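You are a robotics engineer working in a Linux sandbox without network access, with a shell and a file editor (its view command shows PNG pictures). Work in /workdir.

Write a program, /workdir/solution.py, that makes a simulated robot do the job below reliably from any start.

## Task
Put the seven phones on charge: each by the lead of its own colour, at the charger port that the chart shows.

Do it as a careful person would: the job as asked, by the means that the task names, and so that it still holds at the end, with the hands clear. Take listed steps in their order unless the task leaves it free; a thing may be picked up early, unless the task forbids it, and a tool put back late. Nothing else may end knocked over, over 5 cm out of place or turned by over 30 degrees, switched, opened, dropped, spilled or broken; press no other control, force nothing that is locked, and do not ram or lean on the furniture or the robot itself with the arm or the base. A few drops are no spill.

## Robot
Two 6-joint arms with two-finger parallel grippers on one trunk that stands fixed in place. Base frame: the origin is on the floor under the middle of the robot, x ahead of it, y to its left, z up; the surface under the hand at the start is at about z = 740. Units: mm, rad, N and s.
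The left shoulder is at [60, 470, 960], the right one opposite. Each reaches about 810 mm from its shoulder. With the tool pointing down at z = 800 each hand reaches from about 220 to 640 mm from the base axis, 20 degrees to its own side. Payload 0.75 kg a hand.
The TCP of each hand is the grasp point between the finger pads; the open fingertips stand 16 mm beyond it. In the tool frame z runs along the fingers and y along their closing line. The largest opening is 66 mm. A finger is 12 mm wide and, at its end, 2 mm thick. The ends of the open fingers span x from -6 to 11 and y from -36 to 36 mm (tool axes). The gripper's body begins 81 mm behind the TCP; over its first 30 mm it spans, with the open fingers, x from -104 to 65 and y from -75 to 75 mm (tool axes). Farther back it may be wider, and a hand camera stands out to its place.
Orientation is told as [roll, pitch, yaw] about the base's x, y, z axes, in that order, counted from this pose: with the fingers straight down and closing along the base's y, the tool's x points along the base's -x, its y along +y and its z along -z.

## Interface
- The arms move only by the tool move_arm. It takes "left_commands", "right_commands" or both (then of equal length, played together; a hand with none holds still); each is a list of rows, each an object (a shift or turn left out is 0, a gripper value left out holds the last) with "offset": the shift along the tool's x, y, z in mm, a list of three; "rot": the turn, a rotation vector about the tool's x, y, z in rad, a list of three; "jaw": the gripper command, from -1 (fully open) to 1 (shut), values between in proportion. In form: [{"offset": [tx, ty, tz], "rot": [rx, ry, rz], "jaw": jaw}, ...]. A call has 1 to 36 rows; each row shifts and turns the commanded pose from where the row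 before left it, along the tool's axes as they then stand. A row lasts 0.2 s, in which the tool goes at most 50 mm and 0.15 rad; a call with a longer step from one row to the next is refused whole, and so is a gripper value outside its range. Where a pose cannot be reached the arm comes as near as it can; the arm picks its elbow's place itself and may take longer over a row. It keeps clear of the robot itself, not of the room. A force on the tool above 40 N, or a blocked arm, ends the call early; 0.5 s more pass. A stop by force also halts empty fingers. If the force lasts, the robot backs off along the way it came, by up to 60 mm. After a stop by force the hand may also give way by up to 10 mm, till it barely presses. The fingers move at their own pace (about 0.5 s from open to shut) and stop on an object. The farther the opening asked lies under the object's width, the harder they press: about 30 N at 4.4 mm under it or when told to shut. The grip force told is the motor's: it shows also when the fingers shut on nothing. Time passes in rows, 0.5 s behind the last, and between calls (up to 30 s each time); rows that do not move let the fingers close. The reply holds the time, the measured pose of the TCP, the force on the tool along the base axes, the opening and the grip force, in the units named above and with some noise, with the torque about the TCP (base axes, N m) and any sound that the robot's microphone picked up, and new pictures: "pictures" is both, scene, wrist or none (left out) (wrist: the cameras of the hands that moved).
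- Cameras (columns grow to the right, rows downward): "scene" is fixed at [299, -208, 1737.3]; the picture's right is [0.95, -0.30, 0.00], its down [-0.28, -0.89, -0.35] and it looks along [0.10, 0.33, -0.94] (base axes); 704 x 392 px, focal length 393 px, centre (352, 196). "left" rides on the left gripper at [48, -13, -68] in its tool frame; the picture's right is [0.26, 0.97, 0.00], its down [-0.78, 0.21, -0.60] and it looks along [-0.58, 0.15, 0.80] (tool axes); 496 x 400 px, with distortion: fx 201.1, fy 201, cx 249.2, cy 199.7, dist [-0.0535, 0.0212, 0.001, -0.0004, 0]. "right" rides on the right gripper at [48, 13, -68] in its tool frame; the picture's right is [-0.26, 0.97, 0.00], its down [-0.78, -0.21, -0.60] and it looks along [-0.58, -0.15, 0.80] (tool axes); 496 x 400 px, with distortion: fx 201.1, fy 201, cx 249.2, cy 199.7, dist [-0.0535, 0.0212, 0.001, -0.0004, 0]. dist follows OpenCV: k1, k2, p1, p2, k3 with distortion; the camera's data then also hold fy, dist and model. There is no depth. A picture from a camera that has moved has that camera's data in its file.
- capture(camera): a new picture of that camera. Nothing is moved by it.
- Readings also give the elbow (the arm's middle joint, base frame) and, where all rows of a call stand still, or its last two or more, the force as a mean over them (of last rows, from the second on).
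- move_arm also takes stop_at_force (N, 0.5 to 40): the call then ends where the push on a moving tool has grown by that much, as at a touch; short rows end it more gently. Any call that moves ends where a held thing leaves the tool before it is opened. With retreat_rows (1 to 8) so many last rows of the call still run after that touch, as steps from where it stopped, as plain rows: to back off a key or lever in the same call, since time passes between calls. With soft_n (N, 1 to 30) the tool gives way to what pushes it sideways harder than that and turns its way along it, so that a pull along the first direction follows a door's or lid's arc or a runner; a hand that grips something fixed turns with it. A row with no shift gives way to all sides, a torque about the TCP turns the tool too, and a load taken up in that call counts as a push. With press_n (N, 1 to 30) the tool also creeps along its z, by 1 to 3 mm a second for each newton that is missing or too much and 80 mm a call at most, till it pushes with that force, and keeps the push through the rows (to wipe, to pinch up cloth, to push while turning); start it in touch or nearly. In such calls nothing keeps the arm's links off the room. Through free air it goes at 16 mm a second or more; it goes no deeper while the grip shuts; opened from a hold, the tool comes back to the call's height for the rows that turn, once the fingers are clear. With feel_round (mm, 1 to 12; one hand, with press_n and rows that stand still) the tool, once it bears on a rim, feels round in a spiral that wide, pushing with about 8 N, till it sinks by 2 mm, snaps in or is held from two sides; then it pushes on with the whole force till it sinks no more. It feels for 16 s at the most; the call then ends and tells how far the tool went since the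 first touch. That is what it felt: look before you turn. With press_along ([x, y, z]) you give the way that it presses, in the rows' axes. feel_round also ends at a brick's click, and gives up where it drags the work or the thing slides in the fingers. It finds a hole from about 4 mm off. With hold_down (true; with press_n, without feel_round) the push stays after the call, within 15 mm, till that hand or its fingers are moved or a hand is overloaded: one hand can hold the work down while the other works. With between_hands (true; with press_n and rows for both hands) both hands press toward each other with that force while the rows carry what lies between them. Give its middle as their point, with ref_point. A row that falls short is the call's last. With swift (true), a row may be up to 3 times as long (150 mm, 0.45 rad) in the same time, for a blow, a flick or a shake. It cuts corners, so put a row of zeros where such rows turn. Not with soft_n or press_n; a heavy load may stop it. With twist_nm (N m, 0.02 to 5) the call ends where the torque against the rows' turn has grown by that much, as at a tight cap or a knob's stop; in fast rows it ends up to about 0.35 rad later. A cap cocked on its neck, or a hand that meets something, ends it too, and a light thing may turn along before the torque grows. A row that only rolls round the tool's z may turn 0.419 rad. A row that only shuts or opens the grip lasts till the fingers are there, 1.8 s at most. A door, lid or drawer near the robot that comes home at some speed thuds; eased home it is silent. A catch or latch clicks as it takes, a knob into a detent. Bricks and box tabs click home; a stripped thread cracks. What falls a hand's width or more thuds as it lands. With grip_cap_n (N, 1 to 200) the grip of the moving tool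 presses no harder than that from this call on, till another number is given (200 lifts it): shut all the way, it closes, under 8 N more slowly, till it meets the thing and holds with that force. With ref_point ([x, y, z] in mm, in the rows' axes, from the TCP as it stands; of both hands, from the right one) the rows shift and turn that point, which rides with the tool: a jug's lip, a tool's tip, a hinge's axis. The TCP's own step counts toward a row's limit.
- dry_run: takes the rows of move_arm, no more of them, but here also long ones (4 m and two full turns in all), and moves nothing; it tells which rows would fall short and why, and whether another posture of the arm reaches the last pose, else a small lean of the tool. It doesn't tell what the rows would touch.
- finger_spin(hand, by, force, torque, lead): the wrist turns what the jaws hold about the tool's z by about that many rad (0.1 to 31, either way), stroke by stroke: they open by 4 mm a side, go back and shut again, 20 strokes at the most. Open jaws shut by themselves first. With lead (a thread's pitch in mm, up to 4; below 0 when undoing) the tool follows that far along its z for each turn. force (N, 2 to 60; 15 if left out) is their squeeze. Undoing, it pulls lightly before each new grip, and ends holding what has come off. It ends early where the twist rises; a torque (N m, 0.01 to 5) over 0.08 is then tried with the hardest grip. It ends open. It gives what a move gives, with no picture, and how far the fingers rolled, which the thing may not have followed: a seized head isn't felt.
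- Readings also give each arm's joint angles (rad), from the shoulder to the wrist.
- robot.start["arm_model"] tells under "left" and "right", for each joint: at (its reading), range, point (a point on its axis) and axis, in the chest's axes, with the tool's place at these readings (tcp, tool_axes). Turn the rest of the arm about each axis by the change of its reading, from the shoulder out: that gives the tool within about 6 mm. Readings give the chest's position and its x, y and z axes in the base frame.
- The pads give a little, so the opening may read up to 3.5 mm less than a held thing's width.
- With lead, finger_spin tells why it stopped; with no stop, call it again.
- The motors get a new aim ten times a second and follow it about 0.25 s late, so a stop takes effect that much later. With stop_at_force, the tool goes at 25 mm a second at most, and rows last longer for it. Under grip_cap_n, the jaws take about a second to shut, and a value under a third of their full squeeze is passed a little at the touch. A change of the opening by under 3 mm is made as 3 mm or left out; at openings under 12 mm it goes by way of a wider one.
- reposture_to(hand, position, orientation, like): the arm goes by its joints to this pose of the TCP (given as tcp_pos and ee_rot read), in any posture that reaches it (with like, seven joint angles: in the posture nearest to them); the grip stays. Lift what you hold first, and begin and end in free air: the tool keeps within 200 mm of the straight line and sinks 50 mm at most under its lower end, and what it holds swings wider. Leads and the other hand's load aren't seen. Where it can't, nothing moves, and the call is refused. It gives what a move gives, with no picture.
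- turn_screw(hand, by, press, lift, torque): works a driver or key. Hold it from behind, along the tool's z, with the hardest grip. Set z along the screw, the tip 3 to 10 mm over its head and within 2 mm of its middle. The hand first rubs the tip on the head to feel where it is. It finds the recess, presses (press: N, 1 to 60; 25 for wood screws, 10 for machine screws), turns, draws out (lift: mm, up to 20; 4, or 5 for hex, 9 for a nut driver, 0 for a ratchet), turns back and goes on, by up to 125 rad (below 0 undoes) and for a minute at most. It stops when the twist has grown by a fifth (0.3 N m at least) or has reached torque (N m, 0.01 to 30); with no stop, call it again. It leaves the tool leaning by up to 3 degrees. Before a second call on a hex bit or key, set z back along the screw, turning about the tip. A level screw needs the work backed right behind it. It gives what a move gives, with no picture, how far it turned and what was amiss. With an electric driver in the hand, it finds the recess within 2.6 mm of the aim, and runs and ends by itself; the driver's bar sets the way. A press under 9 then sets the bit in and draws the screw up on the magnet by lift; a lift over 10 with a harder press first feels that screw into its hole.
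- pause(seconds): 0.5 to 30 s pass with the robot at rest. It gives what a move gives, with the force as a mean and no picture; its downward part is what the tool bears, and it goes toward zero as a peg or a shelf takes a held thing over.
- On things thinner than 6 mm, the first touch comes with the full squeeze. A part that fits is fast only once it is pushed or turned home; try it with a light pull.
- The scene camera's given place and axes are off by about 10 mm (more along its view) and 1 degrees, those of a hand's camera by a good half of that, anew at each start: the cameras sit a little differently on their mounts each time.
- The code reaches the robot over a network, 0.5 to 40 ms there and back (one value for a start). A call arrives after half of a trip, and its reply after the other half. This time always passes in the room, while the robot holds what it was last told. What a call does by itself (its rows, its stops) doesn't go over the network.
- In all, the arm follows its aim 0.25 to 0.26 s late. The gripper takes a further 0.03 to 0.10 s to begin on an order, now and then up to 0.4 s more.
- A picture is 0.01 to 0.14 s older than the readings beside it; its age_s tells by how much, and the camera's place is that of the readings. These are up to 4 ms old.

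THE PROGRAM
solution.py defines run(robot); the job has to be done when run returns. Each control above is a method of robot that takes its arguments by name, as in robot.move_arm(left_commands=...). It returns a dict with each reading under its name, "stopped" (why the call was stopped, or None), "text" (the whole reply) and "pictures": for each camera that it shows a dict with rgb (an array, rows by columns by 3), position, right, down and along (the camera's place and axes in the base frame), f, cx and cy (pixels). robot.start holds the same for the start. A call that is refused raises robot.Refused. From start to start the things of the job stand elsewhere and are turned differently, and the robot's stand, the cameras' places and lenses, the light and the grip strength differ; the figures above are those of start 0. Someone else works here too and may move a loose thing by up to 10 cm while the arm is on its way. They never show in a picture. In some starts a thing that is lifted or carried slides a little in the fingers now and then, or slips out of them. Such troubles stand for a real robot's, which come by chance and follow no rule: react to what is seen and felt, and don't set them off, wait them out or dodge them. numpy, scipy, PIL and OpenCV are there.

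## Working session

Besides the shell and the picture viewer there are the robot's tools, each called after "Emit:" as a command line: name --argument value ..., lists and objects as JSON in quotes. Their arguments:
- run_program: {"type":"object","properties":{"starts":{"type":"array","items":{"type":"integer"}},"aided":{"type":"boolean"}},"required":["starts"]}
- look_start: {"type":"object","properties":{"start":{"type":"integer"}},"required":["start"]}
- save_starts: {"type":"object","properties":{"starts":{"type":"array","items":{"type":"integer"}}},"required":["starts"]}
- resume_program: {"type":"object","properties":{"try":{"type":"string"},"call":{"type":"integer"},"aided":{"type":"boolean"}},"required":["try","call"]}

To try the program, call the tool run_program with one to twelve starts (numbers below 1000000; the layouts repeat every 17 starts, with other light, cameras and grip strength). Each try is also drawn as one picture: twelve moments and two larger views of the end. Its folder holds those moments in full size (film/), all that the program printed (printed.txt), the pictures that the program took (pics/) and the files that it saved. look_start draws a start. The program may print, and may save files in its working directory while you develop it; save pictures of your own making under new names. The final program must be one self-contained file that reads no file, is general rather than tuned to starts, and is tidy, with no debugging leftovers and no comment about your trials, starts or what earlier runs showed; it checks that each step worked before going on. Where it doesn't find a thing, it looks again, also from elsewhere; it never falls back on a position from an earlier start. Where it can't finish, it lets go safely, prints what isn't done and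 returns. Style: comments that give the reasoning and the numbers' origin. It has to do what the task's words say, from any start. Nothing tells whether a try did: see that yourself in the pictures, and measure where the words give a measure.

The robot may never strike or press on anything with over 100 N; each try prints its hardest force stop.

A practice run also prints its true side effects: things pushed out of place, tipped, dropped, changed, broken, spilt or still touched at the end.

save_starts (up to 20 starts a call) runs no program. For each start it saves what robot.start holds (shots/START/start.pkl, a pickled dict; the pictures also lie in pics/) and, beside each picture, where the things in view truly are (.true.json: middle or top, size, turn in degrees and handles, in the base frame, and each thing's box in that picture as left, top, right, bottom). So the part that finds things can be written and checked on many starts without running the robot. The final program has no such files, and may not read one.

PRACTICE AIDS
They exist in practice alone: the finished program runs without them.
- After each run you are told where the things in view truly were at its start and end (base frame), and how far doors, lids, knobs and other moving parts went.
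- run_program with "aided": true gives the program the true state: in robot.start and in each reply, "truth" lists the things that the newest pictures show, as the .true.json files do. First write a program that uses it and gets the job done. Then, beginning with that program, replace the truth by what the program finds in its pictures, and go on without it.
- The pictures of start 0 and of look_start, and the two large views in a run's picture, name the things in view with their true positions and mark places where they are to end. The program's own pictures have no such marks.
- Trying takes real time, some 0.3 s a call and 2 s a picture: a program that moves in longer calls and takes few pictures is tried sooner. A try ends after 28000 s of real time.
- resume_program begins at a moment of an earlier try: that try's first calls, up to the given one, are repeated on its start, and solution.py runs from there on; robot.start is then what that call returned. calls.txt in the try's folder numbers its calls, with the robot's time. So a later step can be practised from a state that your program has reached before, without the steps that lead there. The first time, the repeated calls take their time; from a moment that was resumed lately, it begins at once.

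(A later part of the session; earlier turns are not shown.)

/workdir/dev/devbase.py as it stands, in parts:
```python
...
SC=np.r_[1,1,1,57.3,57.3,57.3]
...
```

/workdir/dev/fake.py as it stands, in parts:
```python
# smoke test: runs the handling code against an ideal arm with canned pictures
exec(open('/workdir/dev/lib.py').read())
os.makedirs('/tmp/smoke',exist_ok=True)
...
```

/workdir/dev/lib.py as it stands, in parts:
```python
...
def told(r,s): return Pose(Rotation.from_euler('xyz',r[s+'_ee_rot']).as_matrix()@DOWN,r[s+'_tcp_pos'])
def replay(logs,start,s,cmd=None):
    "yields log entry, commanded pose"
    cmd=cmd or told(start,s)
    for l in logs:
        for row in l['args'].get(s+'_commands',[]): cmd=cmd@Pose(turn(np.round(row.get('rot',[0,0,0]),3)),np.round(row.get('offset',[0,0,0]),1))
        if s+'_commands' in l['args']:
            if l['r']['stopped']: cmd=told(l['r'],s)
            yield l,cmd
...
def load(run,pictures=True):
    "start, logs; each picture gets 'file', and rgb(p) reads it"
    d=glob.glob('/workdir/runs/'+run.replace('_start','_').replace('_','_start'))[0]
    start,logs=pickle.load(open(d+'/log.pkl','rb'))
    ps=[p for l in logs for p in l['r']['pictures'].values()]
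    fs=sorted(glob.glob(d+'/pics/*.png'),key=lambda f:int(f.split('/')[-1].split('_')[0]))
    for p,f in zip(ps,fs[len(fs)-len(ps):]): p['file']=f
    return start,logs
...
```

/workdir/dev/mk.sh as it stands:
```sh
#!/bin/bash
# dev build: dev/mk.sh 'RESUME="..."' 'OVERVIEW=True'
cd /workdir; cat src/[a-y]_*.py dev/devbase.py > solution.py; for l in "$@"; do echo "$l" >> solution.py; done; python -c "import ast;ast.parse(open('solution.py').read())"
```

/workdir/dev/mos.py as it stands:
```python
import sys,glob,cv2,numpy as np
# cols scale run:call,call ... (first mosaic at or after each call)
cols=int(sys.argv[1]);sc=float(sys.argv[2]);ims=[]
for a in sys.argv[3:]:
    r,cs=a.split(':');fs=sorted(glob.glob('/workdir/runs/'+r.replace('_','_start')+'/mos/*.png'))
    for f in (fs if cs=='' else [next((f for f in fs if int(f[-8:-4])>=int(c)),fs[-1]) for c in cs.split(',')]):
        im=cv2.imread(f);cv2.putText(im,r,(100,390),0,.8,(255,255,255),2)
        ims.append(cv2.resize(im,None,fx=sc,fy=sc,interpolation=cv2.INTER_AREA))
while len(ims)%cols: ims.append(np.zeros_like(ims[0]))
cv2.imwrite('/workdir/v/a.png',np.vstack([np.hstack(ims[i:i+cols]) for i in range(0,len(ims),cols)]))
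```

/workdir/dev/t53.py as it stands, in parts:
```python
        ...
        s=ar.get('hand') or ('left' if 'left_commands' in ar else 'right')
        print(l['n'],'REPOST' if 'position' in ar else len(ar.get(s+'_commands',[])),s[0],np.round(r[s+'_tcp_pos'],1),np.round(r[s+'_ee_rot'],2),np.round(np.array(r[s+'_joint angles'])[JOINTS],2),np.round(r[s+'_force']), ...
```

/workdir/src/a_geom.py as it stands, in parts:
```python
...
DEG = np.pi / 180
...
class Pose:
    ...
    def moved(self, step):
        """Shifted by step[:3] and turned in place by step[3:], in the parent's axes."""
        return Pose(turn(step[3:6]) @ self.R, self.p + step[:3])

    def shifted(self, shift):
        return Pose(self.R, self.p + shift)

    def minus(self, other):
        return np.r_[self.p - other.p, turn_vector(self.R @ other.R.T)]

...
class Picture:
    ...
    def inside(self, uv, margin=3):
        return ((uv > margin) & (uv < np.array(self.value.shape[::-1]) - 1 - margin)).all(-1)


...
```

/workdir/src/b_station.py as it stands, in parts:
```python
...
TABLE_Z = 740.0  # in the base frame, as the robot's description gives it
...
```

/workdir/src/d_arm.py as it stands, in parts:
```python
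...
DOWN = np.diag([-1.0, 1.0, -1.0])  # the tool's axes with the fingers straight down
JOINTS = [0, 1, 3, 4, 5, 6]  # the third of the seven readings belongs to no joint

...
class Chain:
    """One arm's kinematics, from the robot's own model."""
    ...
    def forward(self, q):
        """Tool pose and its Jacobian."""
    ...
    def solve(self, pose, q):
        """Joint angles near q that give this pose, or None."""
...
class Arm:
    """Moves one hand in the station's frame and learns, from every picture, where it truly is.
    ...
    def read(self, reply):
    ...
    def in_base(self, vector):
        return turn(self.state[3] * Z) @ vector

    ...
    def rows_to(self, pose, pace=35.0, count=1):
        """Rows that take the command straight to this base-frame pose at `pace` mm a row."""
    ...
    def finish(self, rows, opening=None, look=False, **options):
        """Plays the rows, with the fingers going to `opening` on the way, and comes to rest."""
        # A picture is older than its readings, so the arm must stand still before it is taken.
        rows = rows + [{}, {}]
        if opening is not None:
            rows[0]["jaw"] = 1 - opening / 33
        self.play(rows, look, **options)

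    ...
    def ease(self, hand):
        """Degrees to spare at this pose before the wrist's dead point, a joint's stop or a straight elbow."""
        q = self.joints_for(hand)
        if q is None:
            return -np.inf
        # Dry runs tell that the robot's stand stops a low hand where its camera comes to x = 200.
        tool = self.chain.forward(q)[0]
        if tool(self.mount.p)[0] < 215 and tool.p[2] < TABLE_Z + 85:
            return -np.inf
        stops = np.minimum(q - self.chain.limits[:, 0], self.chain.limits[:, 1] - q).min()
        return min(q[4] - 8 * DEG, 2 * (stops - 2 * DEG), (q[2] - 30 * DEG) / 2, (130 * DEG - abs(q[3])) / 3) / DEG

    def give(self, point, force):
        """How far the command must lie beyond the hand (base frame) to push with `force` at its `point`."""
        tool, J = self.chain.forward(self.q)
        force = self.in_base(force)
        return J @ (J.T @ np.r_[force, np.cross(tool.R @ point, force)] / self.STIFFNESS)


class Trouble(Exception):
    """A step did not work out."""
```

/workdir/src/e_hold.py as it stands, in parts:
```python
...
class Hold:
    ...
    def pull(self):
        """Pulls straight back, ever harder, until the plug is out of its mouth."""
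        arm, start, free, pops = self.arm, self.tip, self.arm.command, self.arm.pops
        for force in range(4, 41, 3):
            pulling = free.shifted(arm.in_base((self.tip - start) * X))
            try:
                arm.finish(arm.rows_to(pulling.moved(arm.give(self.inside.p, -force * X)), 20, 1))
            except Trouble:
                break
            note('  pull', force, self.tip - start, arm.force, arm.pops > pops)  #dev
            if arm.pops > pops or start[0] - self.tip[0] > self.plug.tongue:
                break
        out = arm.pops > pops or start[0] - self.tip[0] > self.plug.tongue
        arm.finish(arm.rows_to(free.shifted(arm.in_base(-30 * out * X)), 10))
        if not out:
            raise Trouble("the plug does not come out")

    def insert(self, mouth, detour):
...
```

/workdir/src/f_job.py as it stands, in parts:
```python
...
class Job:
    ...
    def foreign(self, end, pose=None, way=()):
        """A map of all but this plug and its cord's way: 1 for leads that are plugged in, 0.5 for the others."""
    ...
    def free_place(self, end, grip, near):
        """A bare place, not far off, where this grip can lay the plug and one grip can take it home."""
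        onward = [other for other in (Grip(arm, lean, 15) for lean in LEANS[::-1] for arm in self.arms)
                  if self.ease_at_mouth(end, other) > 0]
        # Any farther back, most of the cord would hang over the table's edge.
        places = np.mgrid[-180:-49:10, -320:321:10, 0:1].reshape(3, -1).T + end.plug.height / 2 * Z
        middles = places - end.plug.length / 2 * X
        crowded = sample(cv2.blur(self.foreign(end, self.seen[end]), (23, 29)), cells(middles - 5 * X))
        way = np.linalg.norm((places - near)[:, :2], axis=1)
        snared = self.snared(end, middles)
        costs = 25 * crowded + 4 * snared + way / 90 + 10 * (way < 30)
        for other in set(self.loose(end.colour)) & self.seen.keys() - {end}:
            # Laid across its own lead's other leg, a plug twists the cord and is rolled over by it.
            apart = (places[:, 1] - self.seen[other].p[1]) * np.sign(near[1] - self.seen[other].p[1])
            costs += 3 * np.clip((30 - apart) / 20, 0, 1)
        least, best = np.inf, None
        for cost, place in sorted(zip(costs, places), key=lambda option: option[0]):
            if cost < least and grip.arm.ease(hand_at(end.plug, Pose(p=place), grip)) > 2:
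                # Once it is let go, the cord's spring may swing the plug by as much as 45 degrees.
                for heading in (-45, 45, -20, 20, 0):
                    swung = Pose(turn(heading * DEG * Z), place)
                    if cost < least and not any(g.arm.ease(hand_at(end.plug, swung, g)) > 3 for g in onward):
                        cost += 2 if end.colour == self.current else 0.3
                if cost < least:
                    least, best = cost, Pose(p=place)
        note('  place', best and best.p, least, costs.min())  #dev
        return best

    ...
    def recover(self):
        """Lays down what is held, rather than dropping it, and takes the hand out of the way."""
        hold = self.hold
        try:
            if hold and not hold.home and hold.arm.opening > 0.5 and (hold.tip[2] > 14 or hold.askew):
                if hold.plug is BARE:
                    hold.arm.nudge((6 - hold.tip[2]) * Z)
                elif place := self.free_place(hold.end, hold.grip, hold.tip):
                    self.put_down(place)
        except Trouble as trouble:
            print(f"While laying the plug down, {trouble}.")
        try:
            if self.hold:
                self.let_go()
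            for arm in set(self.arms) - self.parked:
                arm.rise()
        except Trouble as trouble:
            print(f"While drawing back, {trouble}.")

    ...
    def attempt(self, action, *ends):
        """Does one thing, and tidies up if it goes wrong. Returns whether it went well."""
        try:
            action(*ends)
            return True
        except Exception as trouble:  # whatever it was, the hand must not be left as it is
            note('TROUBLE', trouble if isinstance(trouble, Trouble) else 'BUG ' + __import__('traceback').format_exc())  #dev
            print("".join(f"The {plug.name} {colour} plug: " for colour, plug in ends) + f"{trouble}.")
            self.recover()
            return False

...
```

```bash
cd /workdir && cat > dev/t70.py <<'EOF'
exec(open('/workdir/dev/lib.py').read())
for run,s,a,b in (('032_106','right',240,248),('032_111','right',292,303),('032_115','left',274,283),('032_103','left',249,258),('032_106','right',205,215)):
    start,logs=load(run);ch=Chain(start,s);print(run)
    for l,cmd in replay(logs,start,s):
        if a<=l['n']<=b:
            r=l['r'];q=ch.solve(told(r,s),np.array(r[s+'_joint angles'])[JOINTS]);qc=ch.solve(cmd,q)
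            tool,J=ch.forward(q)
            w=np.linalg.solve(J.T,Arm.STIFFNESS*(qc-q))
            print(l['n'],np.round(q/DEG),np.round((qc-q)/DEG,1),np.round(cmd.minus(tool)*SC,0),np.round(-w[:3]),np.round(r[s+'_force']),(r['stopped'] or '')[-70:-40])
EOF
python dev/t70.py
```

```text
032_106
240 [ 53.  57.  56. -44.  47.  77.] [ 0.5  1.  -0.6  0.1  0.6  0.2] [-4.  2. -7. -1.  0. -0.] [-24. -35.   5.] [-6. -9.  4.] 
241 [ 53.  57.  56. -44.  47.  77.] [ 1.8  1.  -0.4  0.6  0.5  0.2] [-16.  12. -10.  -0.   1.   1.] [-17. -31.   5.] [ 1. -5.  4.] 
242 [ 53.  57.  56. -44.  47.  78.] [ 2.7  1.2 -0.5  1.2  0.7 -0.4] [-25.  19. -13.  -1.   1.   2.] [-22. -42.   5.] [ 2. -7.  4.] 
243 [ 53.  57.  56. -44.  48.  78.] [ 3.7  1.3 -0.5  1.7  0.5 -0.3] [-34.  27. -15.  -0.   2.   3.] [-21. -42.   6.] [ 4. -9.  4.] 
244 [ 53.  57.  56. -44.  48.  78.] [ 4.6  1.5 -0.6  2.3  0.5 -0.6] [-43.  34. -17.  -0.   2.   4.] [-24. -50.   6.] [  4. -11.   6.] 
245 [ 53.  57.  56. -44.  48.  78.] [ 5.6  1.7 -0.8  2.7  0.7 -0.7] [-52.  42. -19.  -0.   3.   5.] [-32. -65.   7.] [  5. -13.   6.] 
246 [ 53.  57.  55. -44.  48.  77.] [ 6.6  1.9 -0.7  2.8  0.3 -0.5] [-62.  49. -22.  -0.   3.   6.] [-28. -61.   9.] [  6. -15.   7.] 
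247 [ 53.  58.  54. -44.  49.  77.] [ 7.5  2.  -0.7  3.4 -0.1 -0.8] [-71.  57. -24.   0.   3.   7.] [-30. -66.  10.] [  6. -18.  10.] 
248 [ 53.  58.  54. -44.  49.  77.] [0. 0. 0. 0. 0. 0.] [ 0.  0. -0. -0.  0.  0.] [0. 0. 0.] [1. 1. 1.] hand): the arm was blocked; th
032_111
292 [ 46.  51.  63. -29.  49.  58.] [-0.2  0.4  0.2  0.1  0.2  0.1] [-1. -4. -6. -0.  1. -0.] [-1. -1.  2.] [-4. -3.  2.] 
293 [ 46.  51.  63. -29.  49.  59.] [ 1.   0.6  0.3  0.6  0.5 -0.1] [-11.   5.  -9.  -1.   1.   1.] [-0. -4.  2.] [-2. -6.  3.] 
294 [ 46.  51.  63. -29.  49.  59.] [ 1.8  0.7  0.3  1.   0.7 -0.1] [-18.  12. -11.  -1.   2.   1.] [-2. -9.  2.] [ 4. -2.  3.] 
295 [ 46.  51.  64. -30.  49.  59.] [ 2.7  1.   0.1  1.6  1.  -0.4] [-25.  18. -13.  -1.   2.   2.] [ -9. -19.   1.] [ 5. -6.  1.] 
296 [ 46.  51.  64. -30.  49.  59.] [ 3.6  1.2 -0.   2.   1.3 -0.3] [-33.  25. -16.  -1.   3.   2.] [-15. -29.   2.] [11. -2.  4.] 
297 [ 46.  51.  64. -30.  49.  59.] [ 4.5  1.5 -0.2  2.4  1.6 -0.4] [-40.  31. -18.  -1.   3.   3.] [-21. -39.   2.] [10. -5.  5.] 
298 [ 46.  52.  63. -29.  49.  59.] [ 5.3  1.4  0.3  2.6  1.  -0.6] [-48.  38. -20.  -1.   3.   4.] [ -8. -26.   4.] [  7. -10.   6.] 
299 [ 46.  52.  63. -29.  50.  59.] [ 6.   1.5  0.3  3.1  0.9 -0.7] [-54.  43. -22.  -1.   4.   5.] [ -7. -28.   4.] [11. -9.  7.] 
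300 [ 46.  52.  62. -29.  50.  59.] [ 7.   1.5  0.7  3.1  0.6 -0.5] [-63.  50. -24.  -1.   4.   6.] [  5. -18.   6.] [ 11. -11.   9.] 
301 [ 46.  52.  61. -29.  51.  58.] [0. 0. 0. 0. 0. 0.] [ 0.  0. -0. -0.  0. -0.] [0. 0. 0.] [ 3.  3. -0.] hand): the arm was blocked; th
302 [ 46.  52.  63. -29.  49.  58.] [-0.5 -0.1  0.4  0.1  0.1 -0. ] [ 1. -5. -2. -0.  0. -1.] [ 9. 10. -1.] [9. 9. 0.] 
303 [ 49.  46.  75. -33.  46.  66.] [ 0.4 -0.6 -0.1  0.2 -0.1  0.2] [-1.  5.  6.  1. -0.  0.] [ 4.  3. -4.] [ 8.  6. -3.] 
032_115
274 [ 37.  33. 108. -53.  22.  81.] [-0.   0.2  0.6 -0.4 -0.1  0.6] [-3.  3. -4.  0.  0.  0.] [10. -7.  5.] [-0.  1.  4.] 
275 [ 37.  33. 108. -53.  22.  81.] [ 0.7  0.4  0.9 -0.3  0.1  0.8] [-9. -1. -7.  1.  1. -0.] [14. -6.  6.] [2. 0. 3.] 
276 [ 37.  33. 108. -54.  22.  82.] [ 1.2  0.5  1.   0.9  0.1 -0.3] [-13.  -3.  -9.   1.   2.  -1.] [ 9. -2. -1.] [6. 0. 4.] 
277 [ 37.  33. 108. -54.  22.  82.] [ 1.8  0.6  1.3  0.9 -0.1  0.1] [-18.  -6. -12.   1.   2.  -1.] [15. -4.  1.] [8. 2. 3.] 
278 [ 37.  33. 108. -54.  22.  82.] [ 2.4  0.8  1.4  1.3  0.2 -0.2] [-22.  -9. -14.   1.   2.  -1.] [14. -1. -0.] [12.  0.  4.] 
279 [ 37.  33. 108. -54.  22.  82.] [3.  1.  1.7 1.1 0.1 0. ] [-26. -11. -16.   1.   2.  -2.] [19. -2.  3.] [13.  1.  3.] 
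280 [ 37.  34. 108. -53.  22.  81.] [ 3.5  1.   1.8  0.6 -0.   0.2] [-29. -14. -17.   1.   2.  -3.] [24. -4.  6.] [12.  2.  8.] 
281 [ 37.  34. 108. -53.  22.  82.] [ 3.8  1.   2.2  1.1 -0.5 -0.1] [-33. -16. -19.   1.   3.  -3.] [28. -7.  4.] [17.  2.  6.] 
282 [ 40.  34. 110. -54.  22.  84.] [ 1.8  0.7  1.2  1.5 -0.4 -1. ] [-18.  -6. -12.   1.   2.  -2.] [ 9. -2. -2.] [6. 2. 9.] 
283 [ 40.  32. 114. -60.  21.  91.] [-0.3 -1.2  0.7  0.   0.   0.3] [ 0.  3.  7. -0. -0.  1.] [ 16. -15. -13.] [ 5. -5.  0.] 
032_103
249 [ 49.  53.  66. -26.  49.  72.] [-0.3  0.3  0.4  0.  -0.   0.3] [-0.  5. -5.  0.  0.  1.] [ 4. -6.  2.] [-0. -1.  4.] 
250 [ 49.  53.  66. -26.  49.  72.] [ 1.   0.5  0.6  0.6 -0.   0.3] [-11.  -4.  -9.   0.   1.  -0.] [ 7. -5.  3.] [0. 5. 5.] 
251 [ 49.  54.  65. -26.  50.  72.] [ 1.9  0.5  1.   1.  -0.4  0.3] [-20. -10. -11.   0.   1.  -1.] [ 18. -14.   4.] [-0.  9.  5.] 
252 [ 49.  54.  65. -26.  50.  72.] [ 2.8  0.8  0.8  1.4 -0.1  0.1] [-28. -17. -14.   0.   2.  -2.] [12. -5.  5.] [4. 6. 6.] 
253 [ 49.  54.  65. -26.  50.  72.] [ 3.8  1.   0.9  1.8 -0.2  0.1] [-36. -23. -16.   0.   2.  -3.] [15. -4.  6.] [4. 9. 8.] 
254 [ 49.  54.  65. -26.  50.  72.] [ 4.7  1.2  0.9  2.1 -0.2  0. ] [-44. -29. -18.   0.   3.  -4.] [14.  0.  7.] [ 5.  9. 10.] 
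255 [ 49.  53.  65. -26.  50.  72.] [ 5.7  1.5  0.5  2.6  0.2 -0.2] [-53. -36. -21.   0.   3.  -4.] [ 3. 17.  8.] [10.  7.  9.] 
256 [ 49.  54.  65. -26.  51.  72.] [ 6.5  1.4  1.   2.9 -0.4 -0.2] [-60. -42. -21.  -0.   3.  -5.] [17.  2.  9.] [ 8. 13. 12.] 
257 [ 50.  54.  64. -26.  51.  72.] [0. 0. 0. 0. 0. 0.] [ 0.  0. -0.  0. -0.  0.] [ 0. -0.  0.] [ 6. -6. -1.] hand): the arm was blocked; th
258 [ 49.  54.  66. -26.  49.  72.] [-0.5  0.3 -0.2  0.3  0.4 -0.1] [ 3.  5. -2.  0.  0.  1.] [-9.  9.  1.] [ 5. -8.  2.] 
032_106
205 [ 53.  56.  57. -43.  47.  75.] [-1.1  1.1 -1.1 -0.6 -0.   0.3] [11. -7. -4. -0. -0. -1.] [-34. -41.   8.] [-12. -11.   3.] 
206 [ 53.  56.  57. -43.  47.  75.] [-1.8  0.9 -0.9 -1.  -0.4  0.4] [ 17. -13.  -2.   0.  -1.  -1.] [-28. -29.   8.] [-15. -10.   2.] 
207 [ 53.  56.  57. -43.  47.  75.] [-2.5  1.  -1.4 -0.9 -0.2 -0. ] [ 23. -18.  -1.  -0.  -1.  -2.] [-42. -45.   8.] [-17. -12.   4.] 
208 [ 53.  56.  57. -43.  47.  75.] [-3.2  1.  -1.6 -1.2 -0.3 -0.1] [ 30. -23.   1.  -0.  -1.  -2.] [-46. -47.   9.] [-22. -13.   3.] 
209 [ 53.  56.  56. -43.  47.  75.] [-3.8  0.9 -1.4 -1.5 -0.8  0.1] [ 35. -28.   2.   0.  -2.  -3.] [-42. -38.  10.] [-23. -13.   4.] 
210 [ 53.  56.  56. -43.  47.  75.] [-4.5  1.  -1.9 -1.7 -0.7  0.2] [ 41. -33.   4.   0.  -2.  -4.] [-54. -52.  10.] [-28. -13.   4.] 
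211 [ 52.  57.  55. -43.  47.  75.] [-4.7  0.8 -1.7 -1.7 -0.2  0. ] [ 43. -37.   5.  -0.  -2.  -4.] [-50. -47.   8.] [-23. -11.   1.] 
212 [ 52.  58.  53. -42.  49.  74.] [0. 0. 0. 0. 0. 0.] [ 0.  0.  0. -0. -0. -0.] [0. 0. 0.] [3. 6. 2.] s are from after the stop); th
213 [ 52.  57.  55. -44.  47.  75.] [-0.4  0.6 -0.4  0.2 -0.4 -0.4] [ 3. -2. -5. -0.  0.  0.] [-16. -17.   5.] [-2.  3.  8.] 
214 [ 52.  57.  55. -44.  46.  75.] [-0.2  0.7 -0.5  0.4  0.4 -0.3] [ 1. -2. -5. -0.  0. -0.] [-21. -27.   3.] [-2. -2.  2.] 
215 [ 54.  50.  64. -45.  47.  77.] [ 0.3 -0.6 -0.7  0.5  0.8 -0.1] [-1.  3.  9.  1. -0. -0.] [ -8. -15.  -8.] [ 7. 10. -4.] 
```

```bash
cd /workdir && python dev/mos.py 3 0.62 032_117:200,250,285 032_115:260,305,345 032_100:205,250,275 032_111:280,320,350 
```

```text
(no output)
```

View /workdir/v/a.png

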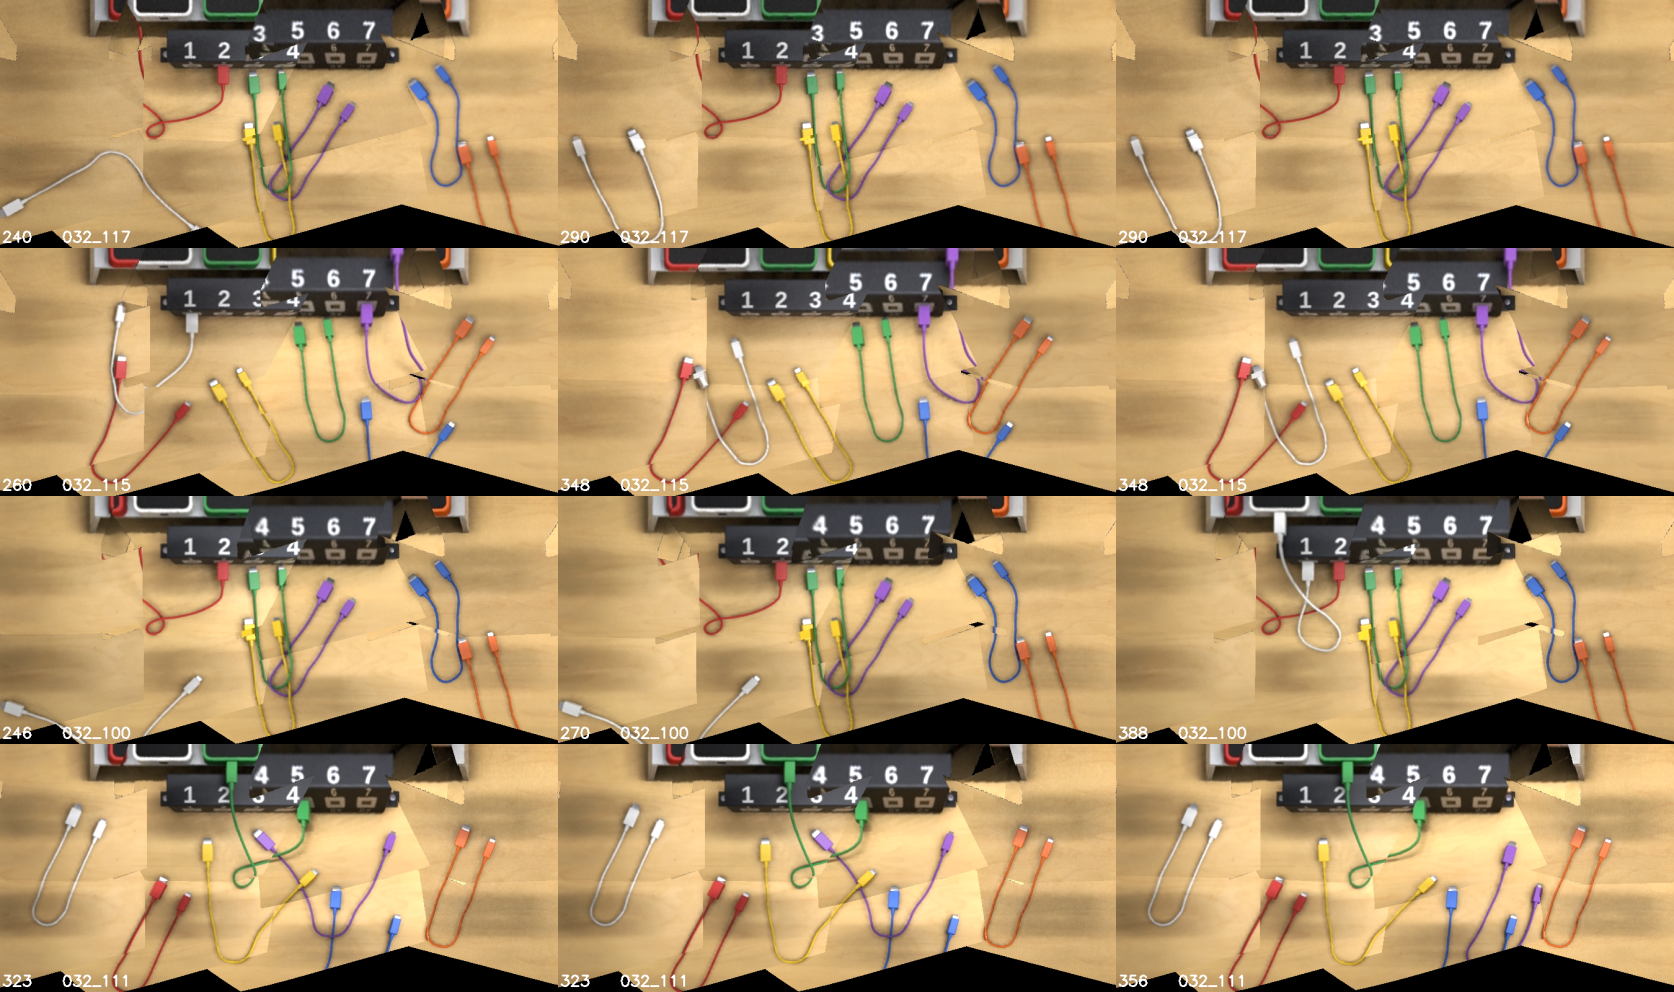

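```bash
cd /workdir && python - <<'EOF'
import re
def sub(f,a,b):
    s=open(f).read();assert s.count(a)==1,(f,a,s.count(a));open(f,'w').write(s.replace(a,b))
sub('src/e_hold.py','''        for force in range(4, 41, 3):
            pulling = free.shifted(arm.in_base((self.tip - start) * X))
            try:
                arm.finish(arm.rows_to(pulling.moved(arm.give(self.inside.p, -force * X)), 20, 1))
            except Trouble:
                break
''','''        for force in range(4, 41, 3):
            # The arm gives way round its shoulder, so a straight line slackens the pull; a plain
            # shift of 0.7 mm for each newton stands in for a third of it and makes up for that.
            pulling = free.shifted(arm.in_base((self.tip - start - 0.7 * force) * X))
            try:
                arm.finish(arm.rows_to(pulling.moved(arm.give(self.inside.p, -0.65 * force * X)), 20, 1))
            except Trouble:
                break
''')
sub('src/e_hold.py','''        if not out:
            raise Trouble("the plug does not come out")''','''        if not out:
            self.snaps = -1  # what holds against such a pull is latched
            raise Trouble("the plug does not come out")''')
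sub('src/f_job.py','self.foreign(end, self.seen[end]), (23, 29))','self.foreign(end, self.seen.get(end)), (23, 29))')
sub('src/f_job.py','''        except Trouble as trouble:
            print(f"While laying the plug down, {trouble}.")''','''        except Exception as trouble:
            print(f"While laying the plug down, {trouble}.")''')
sub('src/d_arm.py','''        # Dry runs tell that the robot's stand stops a low hand where its camera comes to x = 200.
        tool = self.chain.forward(q)[0]
        if tool(self.mount.p)[0] < 215 and tool.p[2] < TABLE_Z + 85:
            return -np.inf''','''        # The robot's stand stops a low hand where its camera comes to x = 200 or its body to x = 130.
        tool = self.chain.forward(q)[0]
        if tool.p[2] < TABLE_Z + 85 and min(tool(self.mount.p)[0] - 200, tool(PALM)[:, 0].min() - 130) < 15:
            return -np.inf''')
sub('src/d_arm.py','''JOINTS = [0''','''PALM = np.array([[x, y, -81.0] for x in (-104, 65) for y in (-75, 75)])  # where the gripper's body begins
JOINTS = [0''')
EOF
sed -n 1,10p src/d_arm.py; python dev/mos.py 3 0.62 032_104:258,295,320 032_103:236,275,300 032_114:228,272,300 032_106:228,272,300 032_110:212,256,285
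```

```text
# ---------------------------------------------------------------- the arms

DOWN = np.diag([-1.0, 1.0, -1.0])  # the tool's axes with the fingers straight down
PALM = np.array([[x, y, -81.0] for x in (-104, 65) for y in (-75, 75)])  # where the gripper's body begins
JOINTS = [0, 1, 3, 4, 5, 6]  # the third of the seven readings belongs to no joint


def aim(point, lean, heading=0.0):
```

View /workdir/v/a.png

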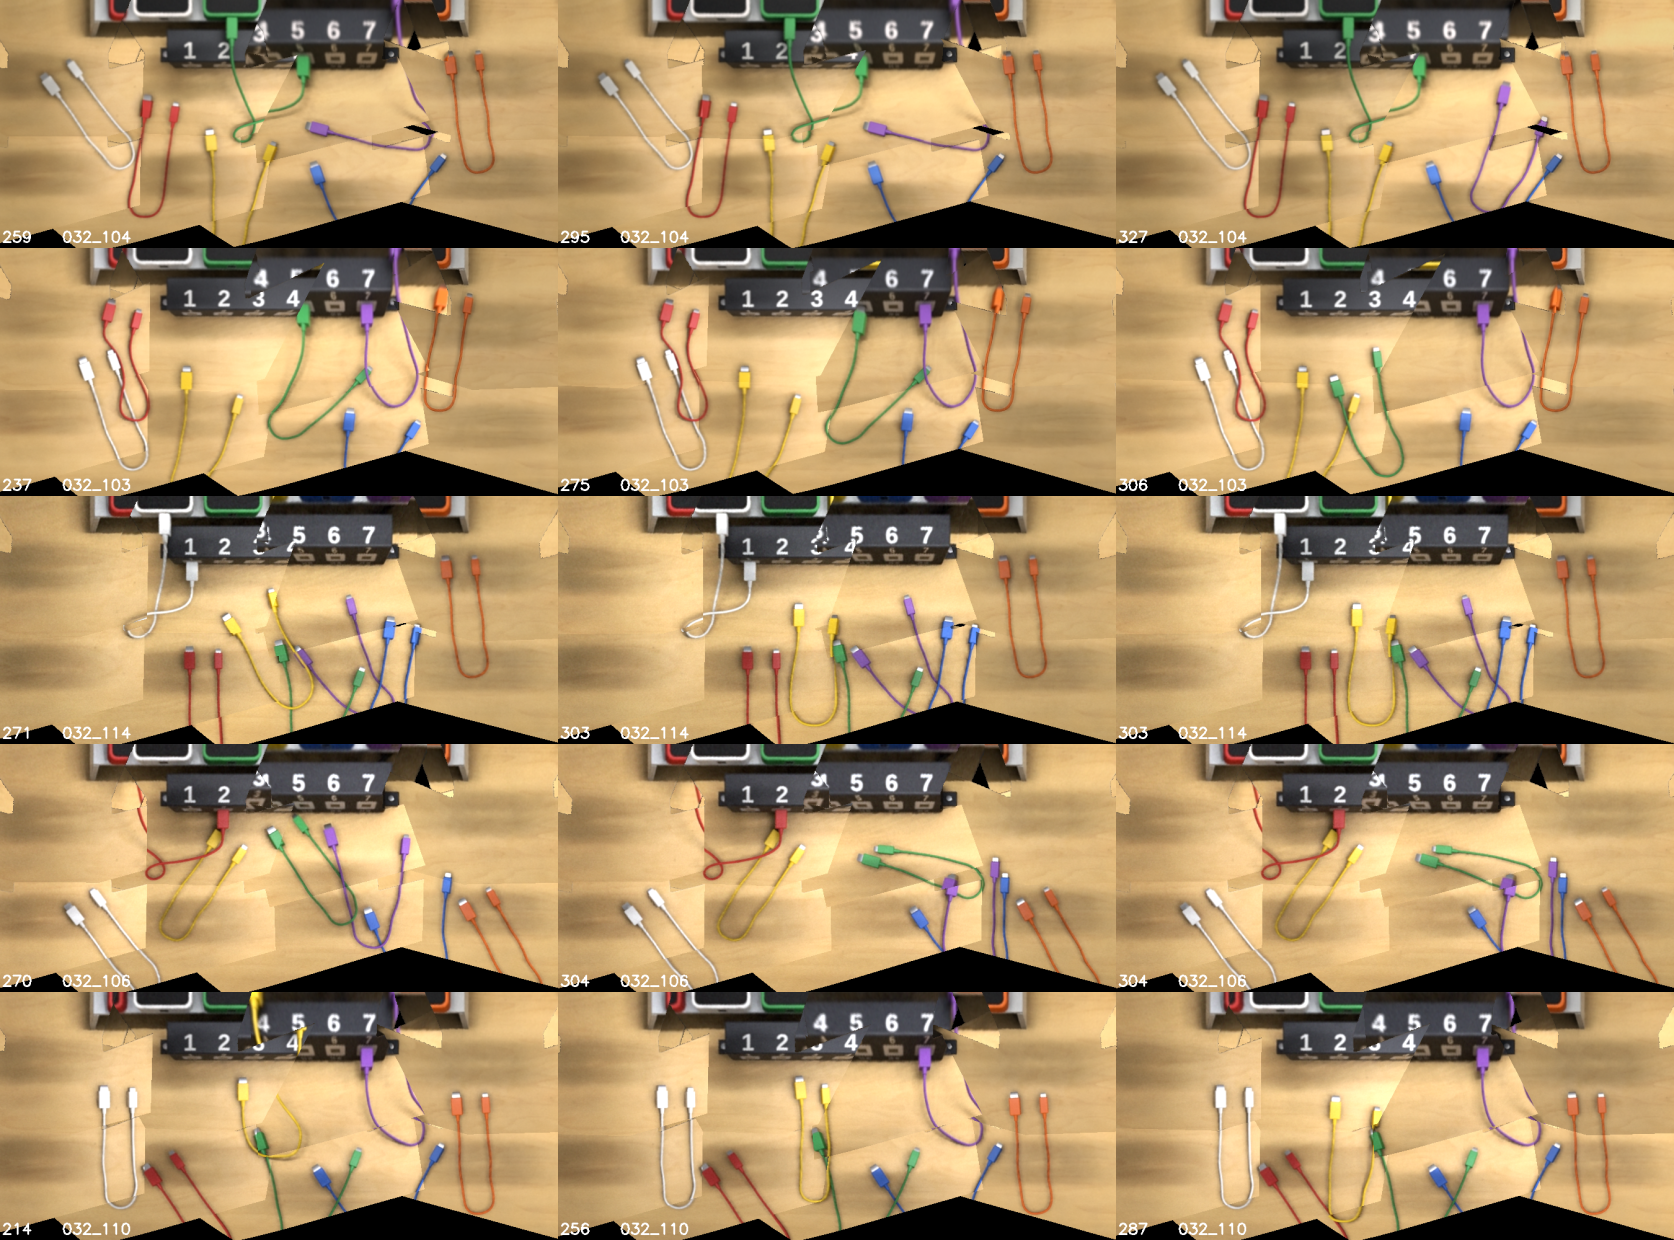

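```bash
cd /workdir && rm -rf old/src_032a && cp -r src old/src_033 && dev/mk.sh CAP=1400 && python dev/fake2.py 030_4:32 green 2>&1 | tail -3 | cut -c1-200; df -h /workdir | tail -1
```

```text
TROUBLE the green cord is not where it was seen
the green cord is not where it was seen.
False 1.3608334064483643
/dev/vda        252G   12G   70G  15% /
```

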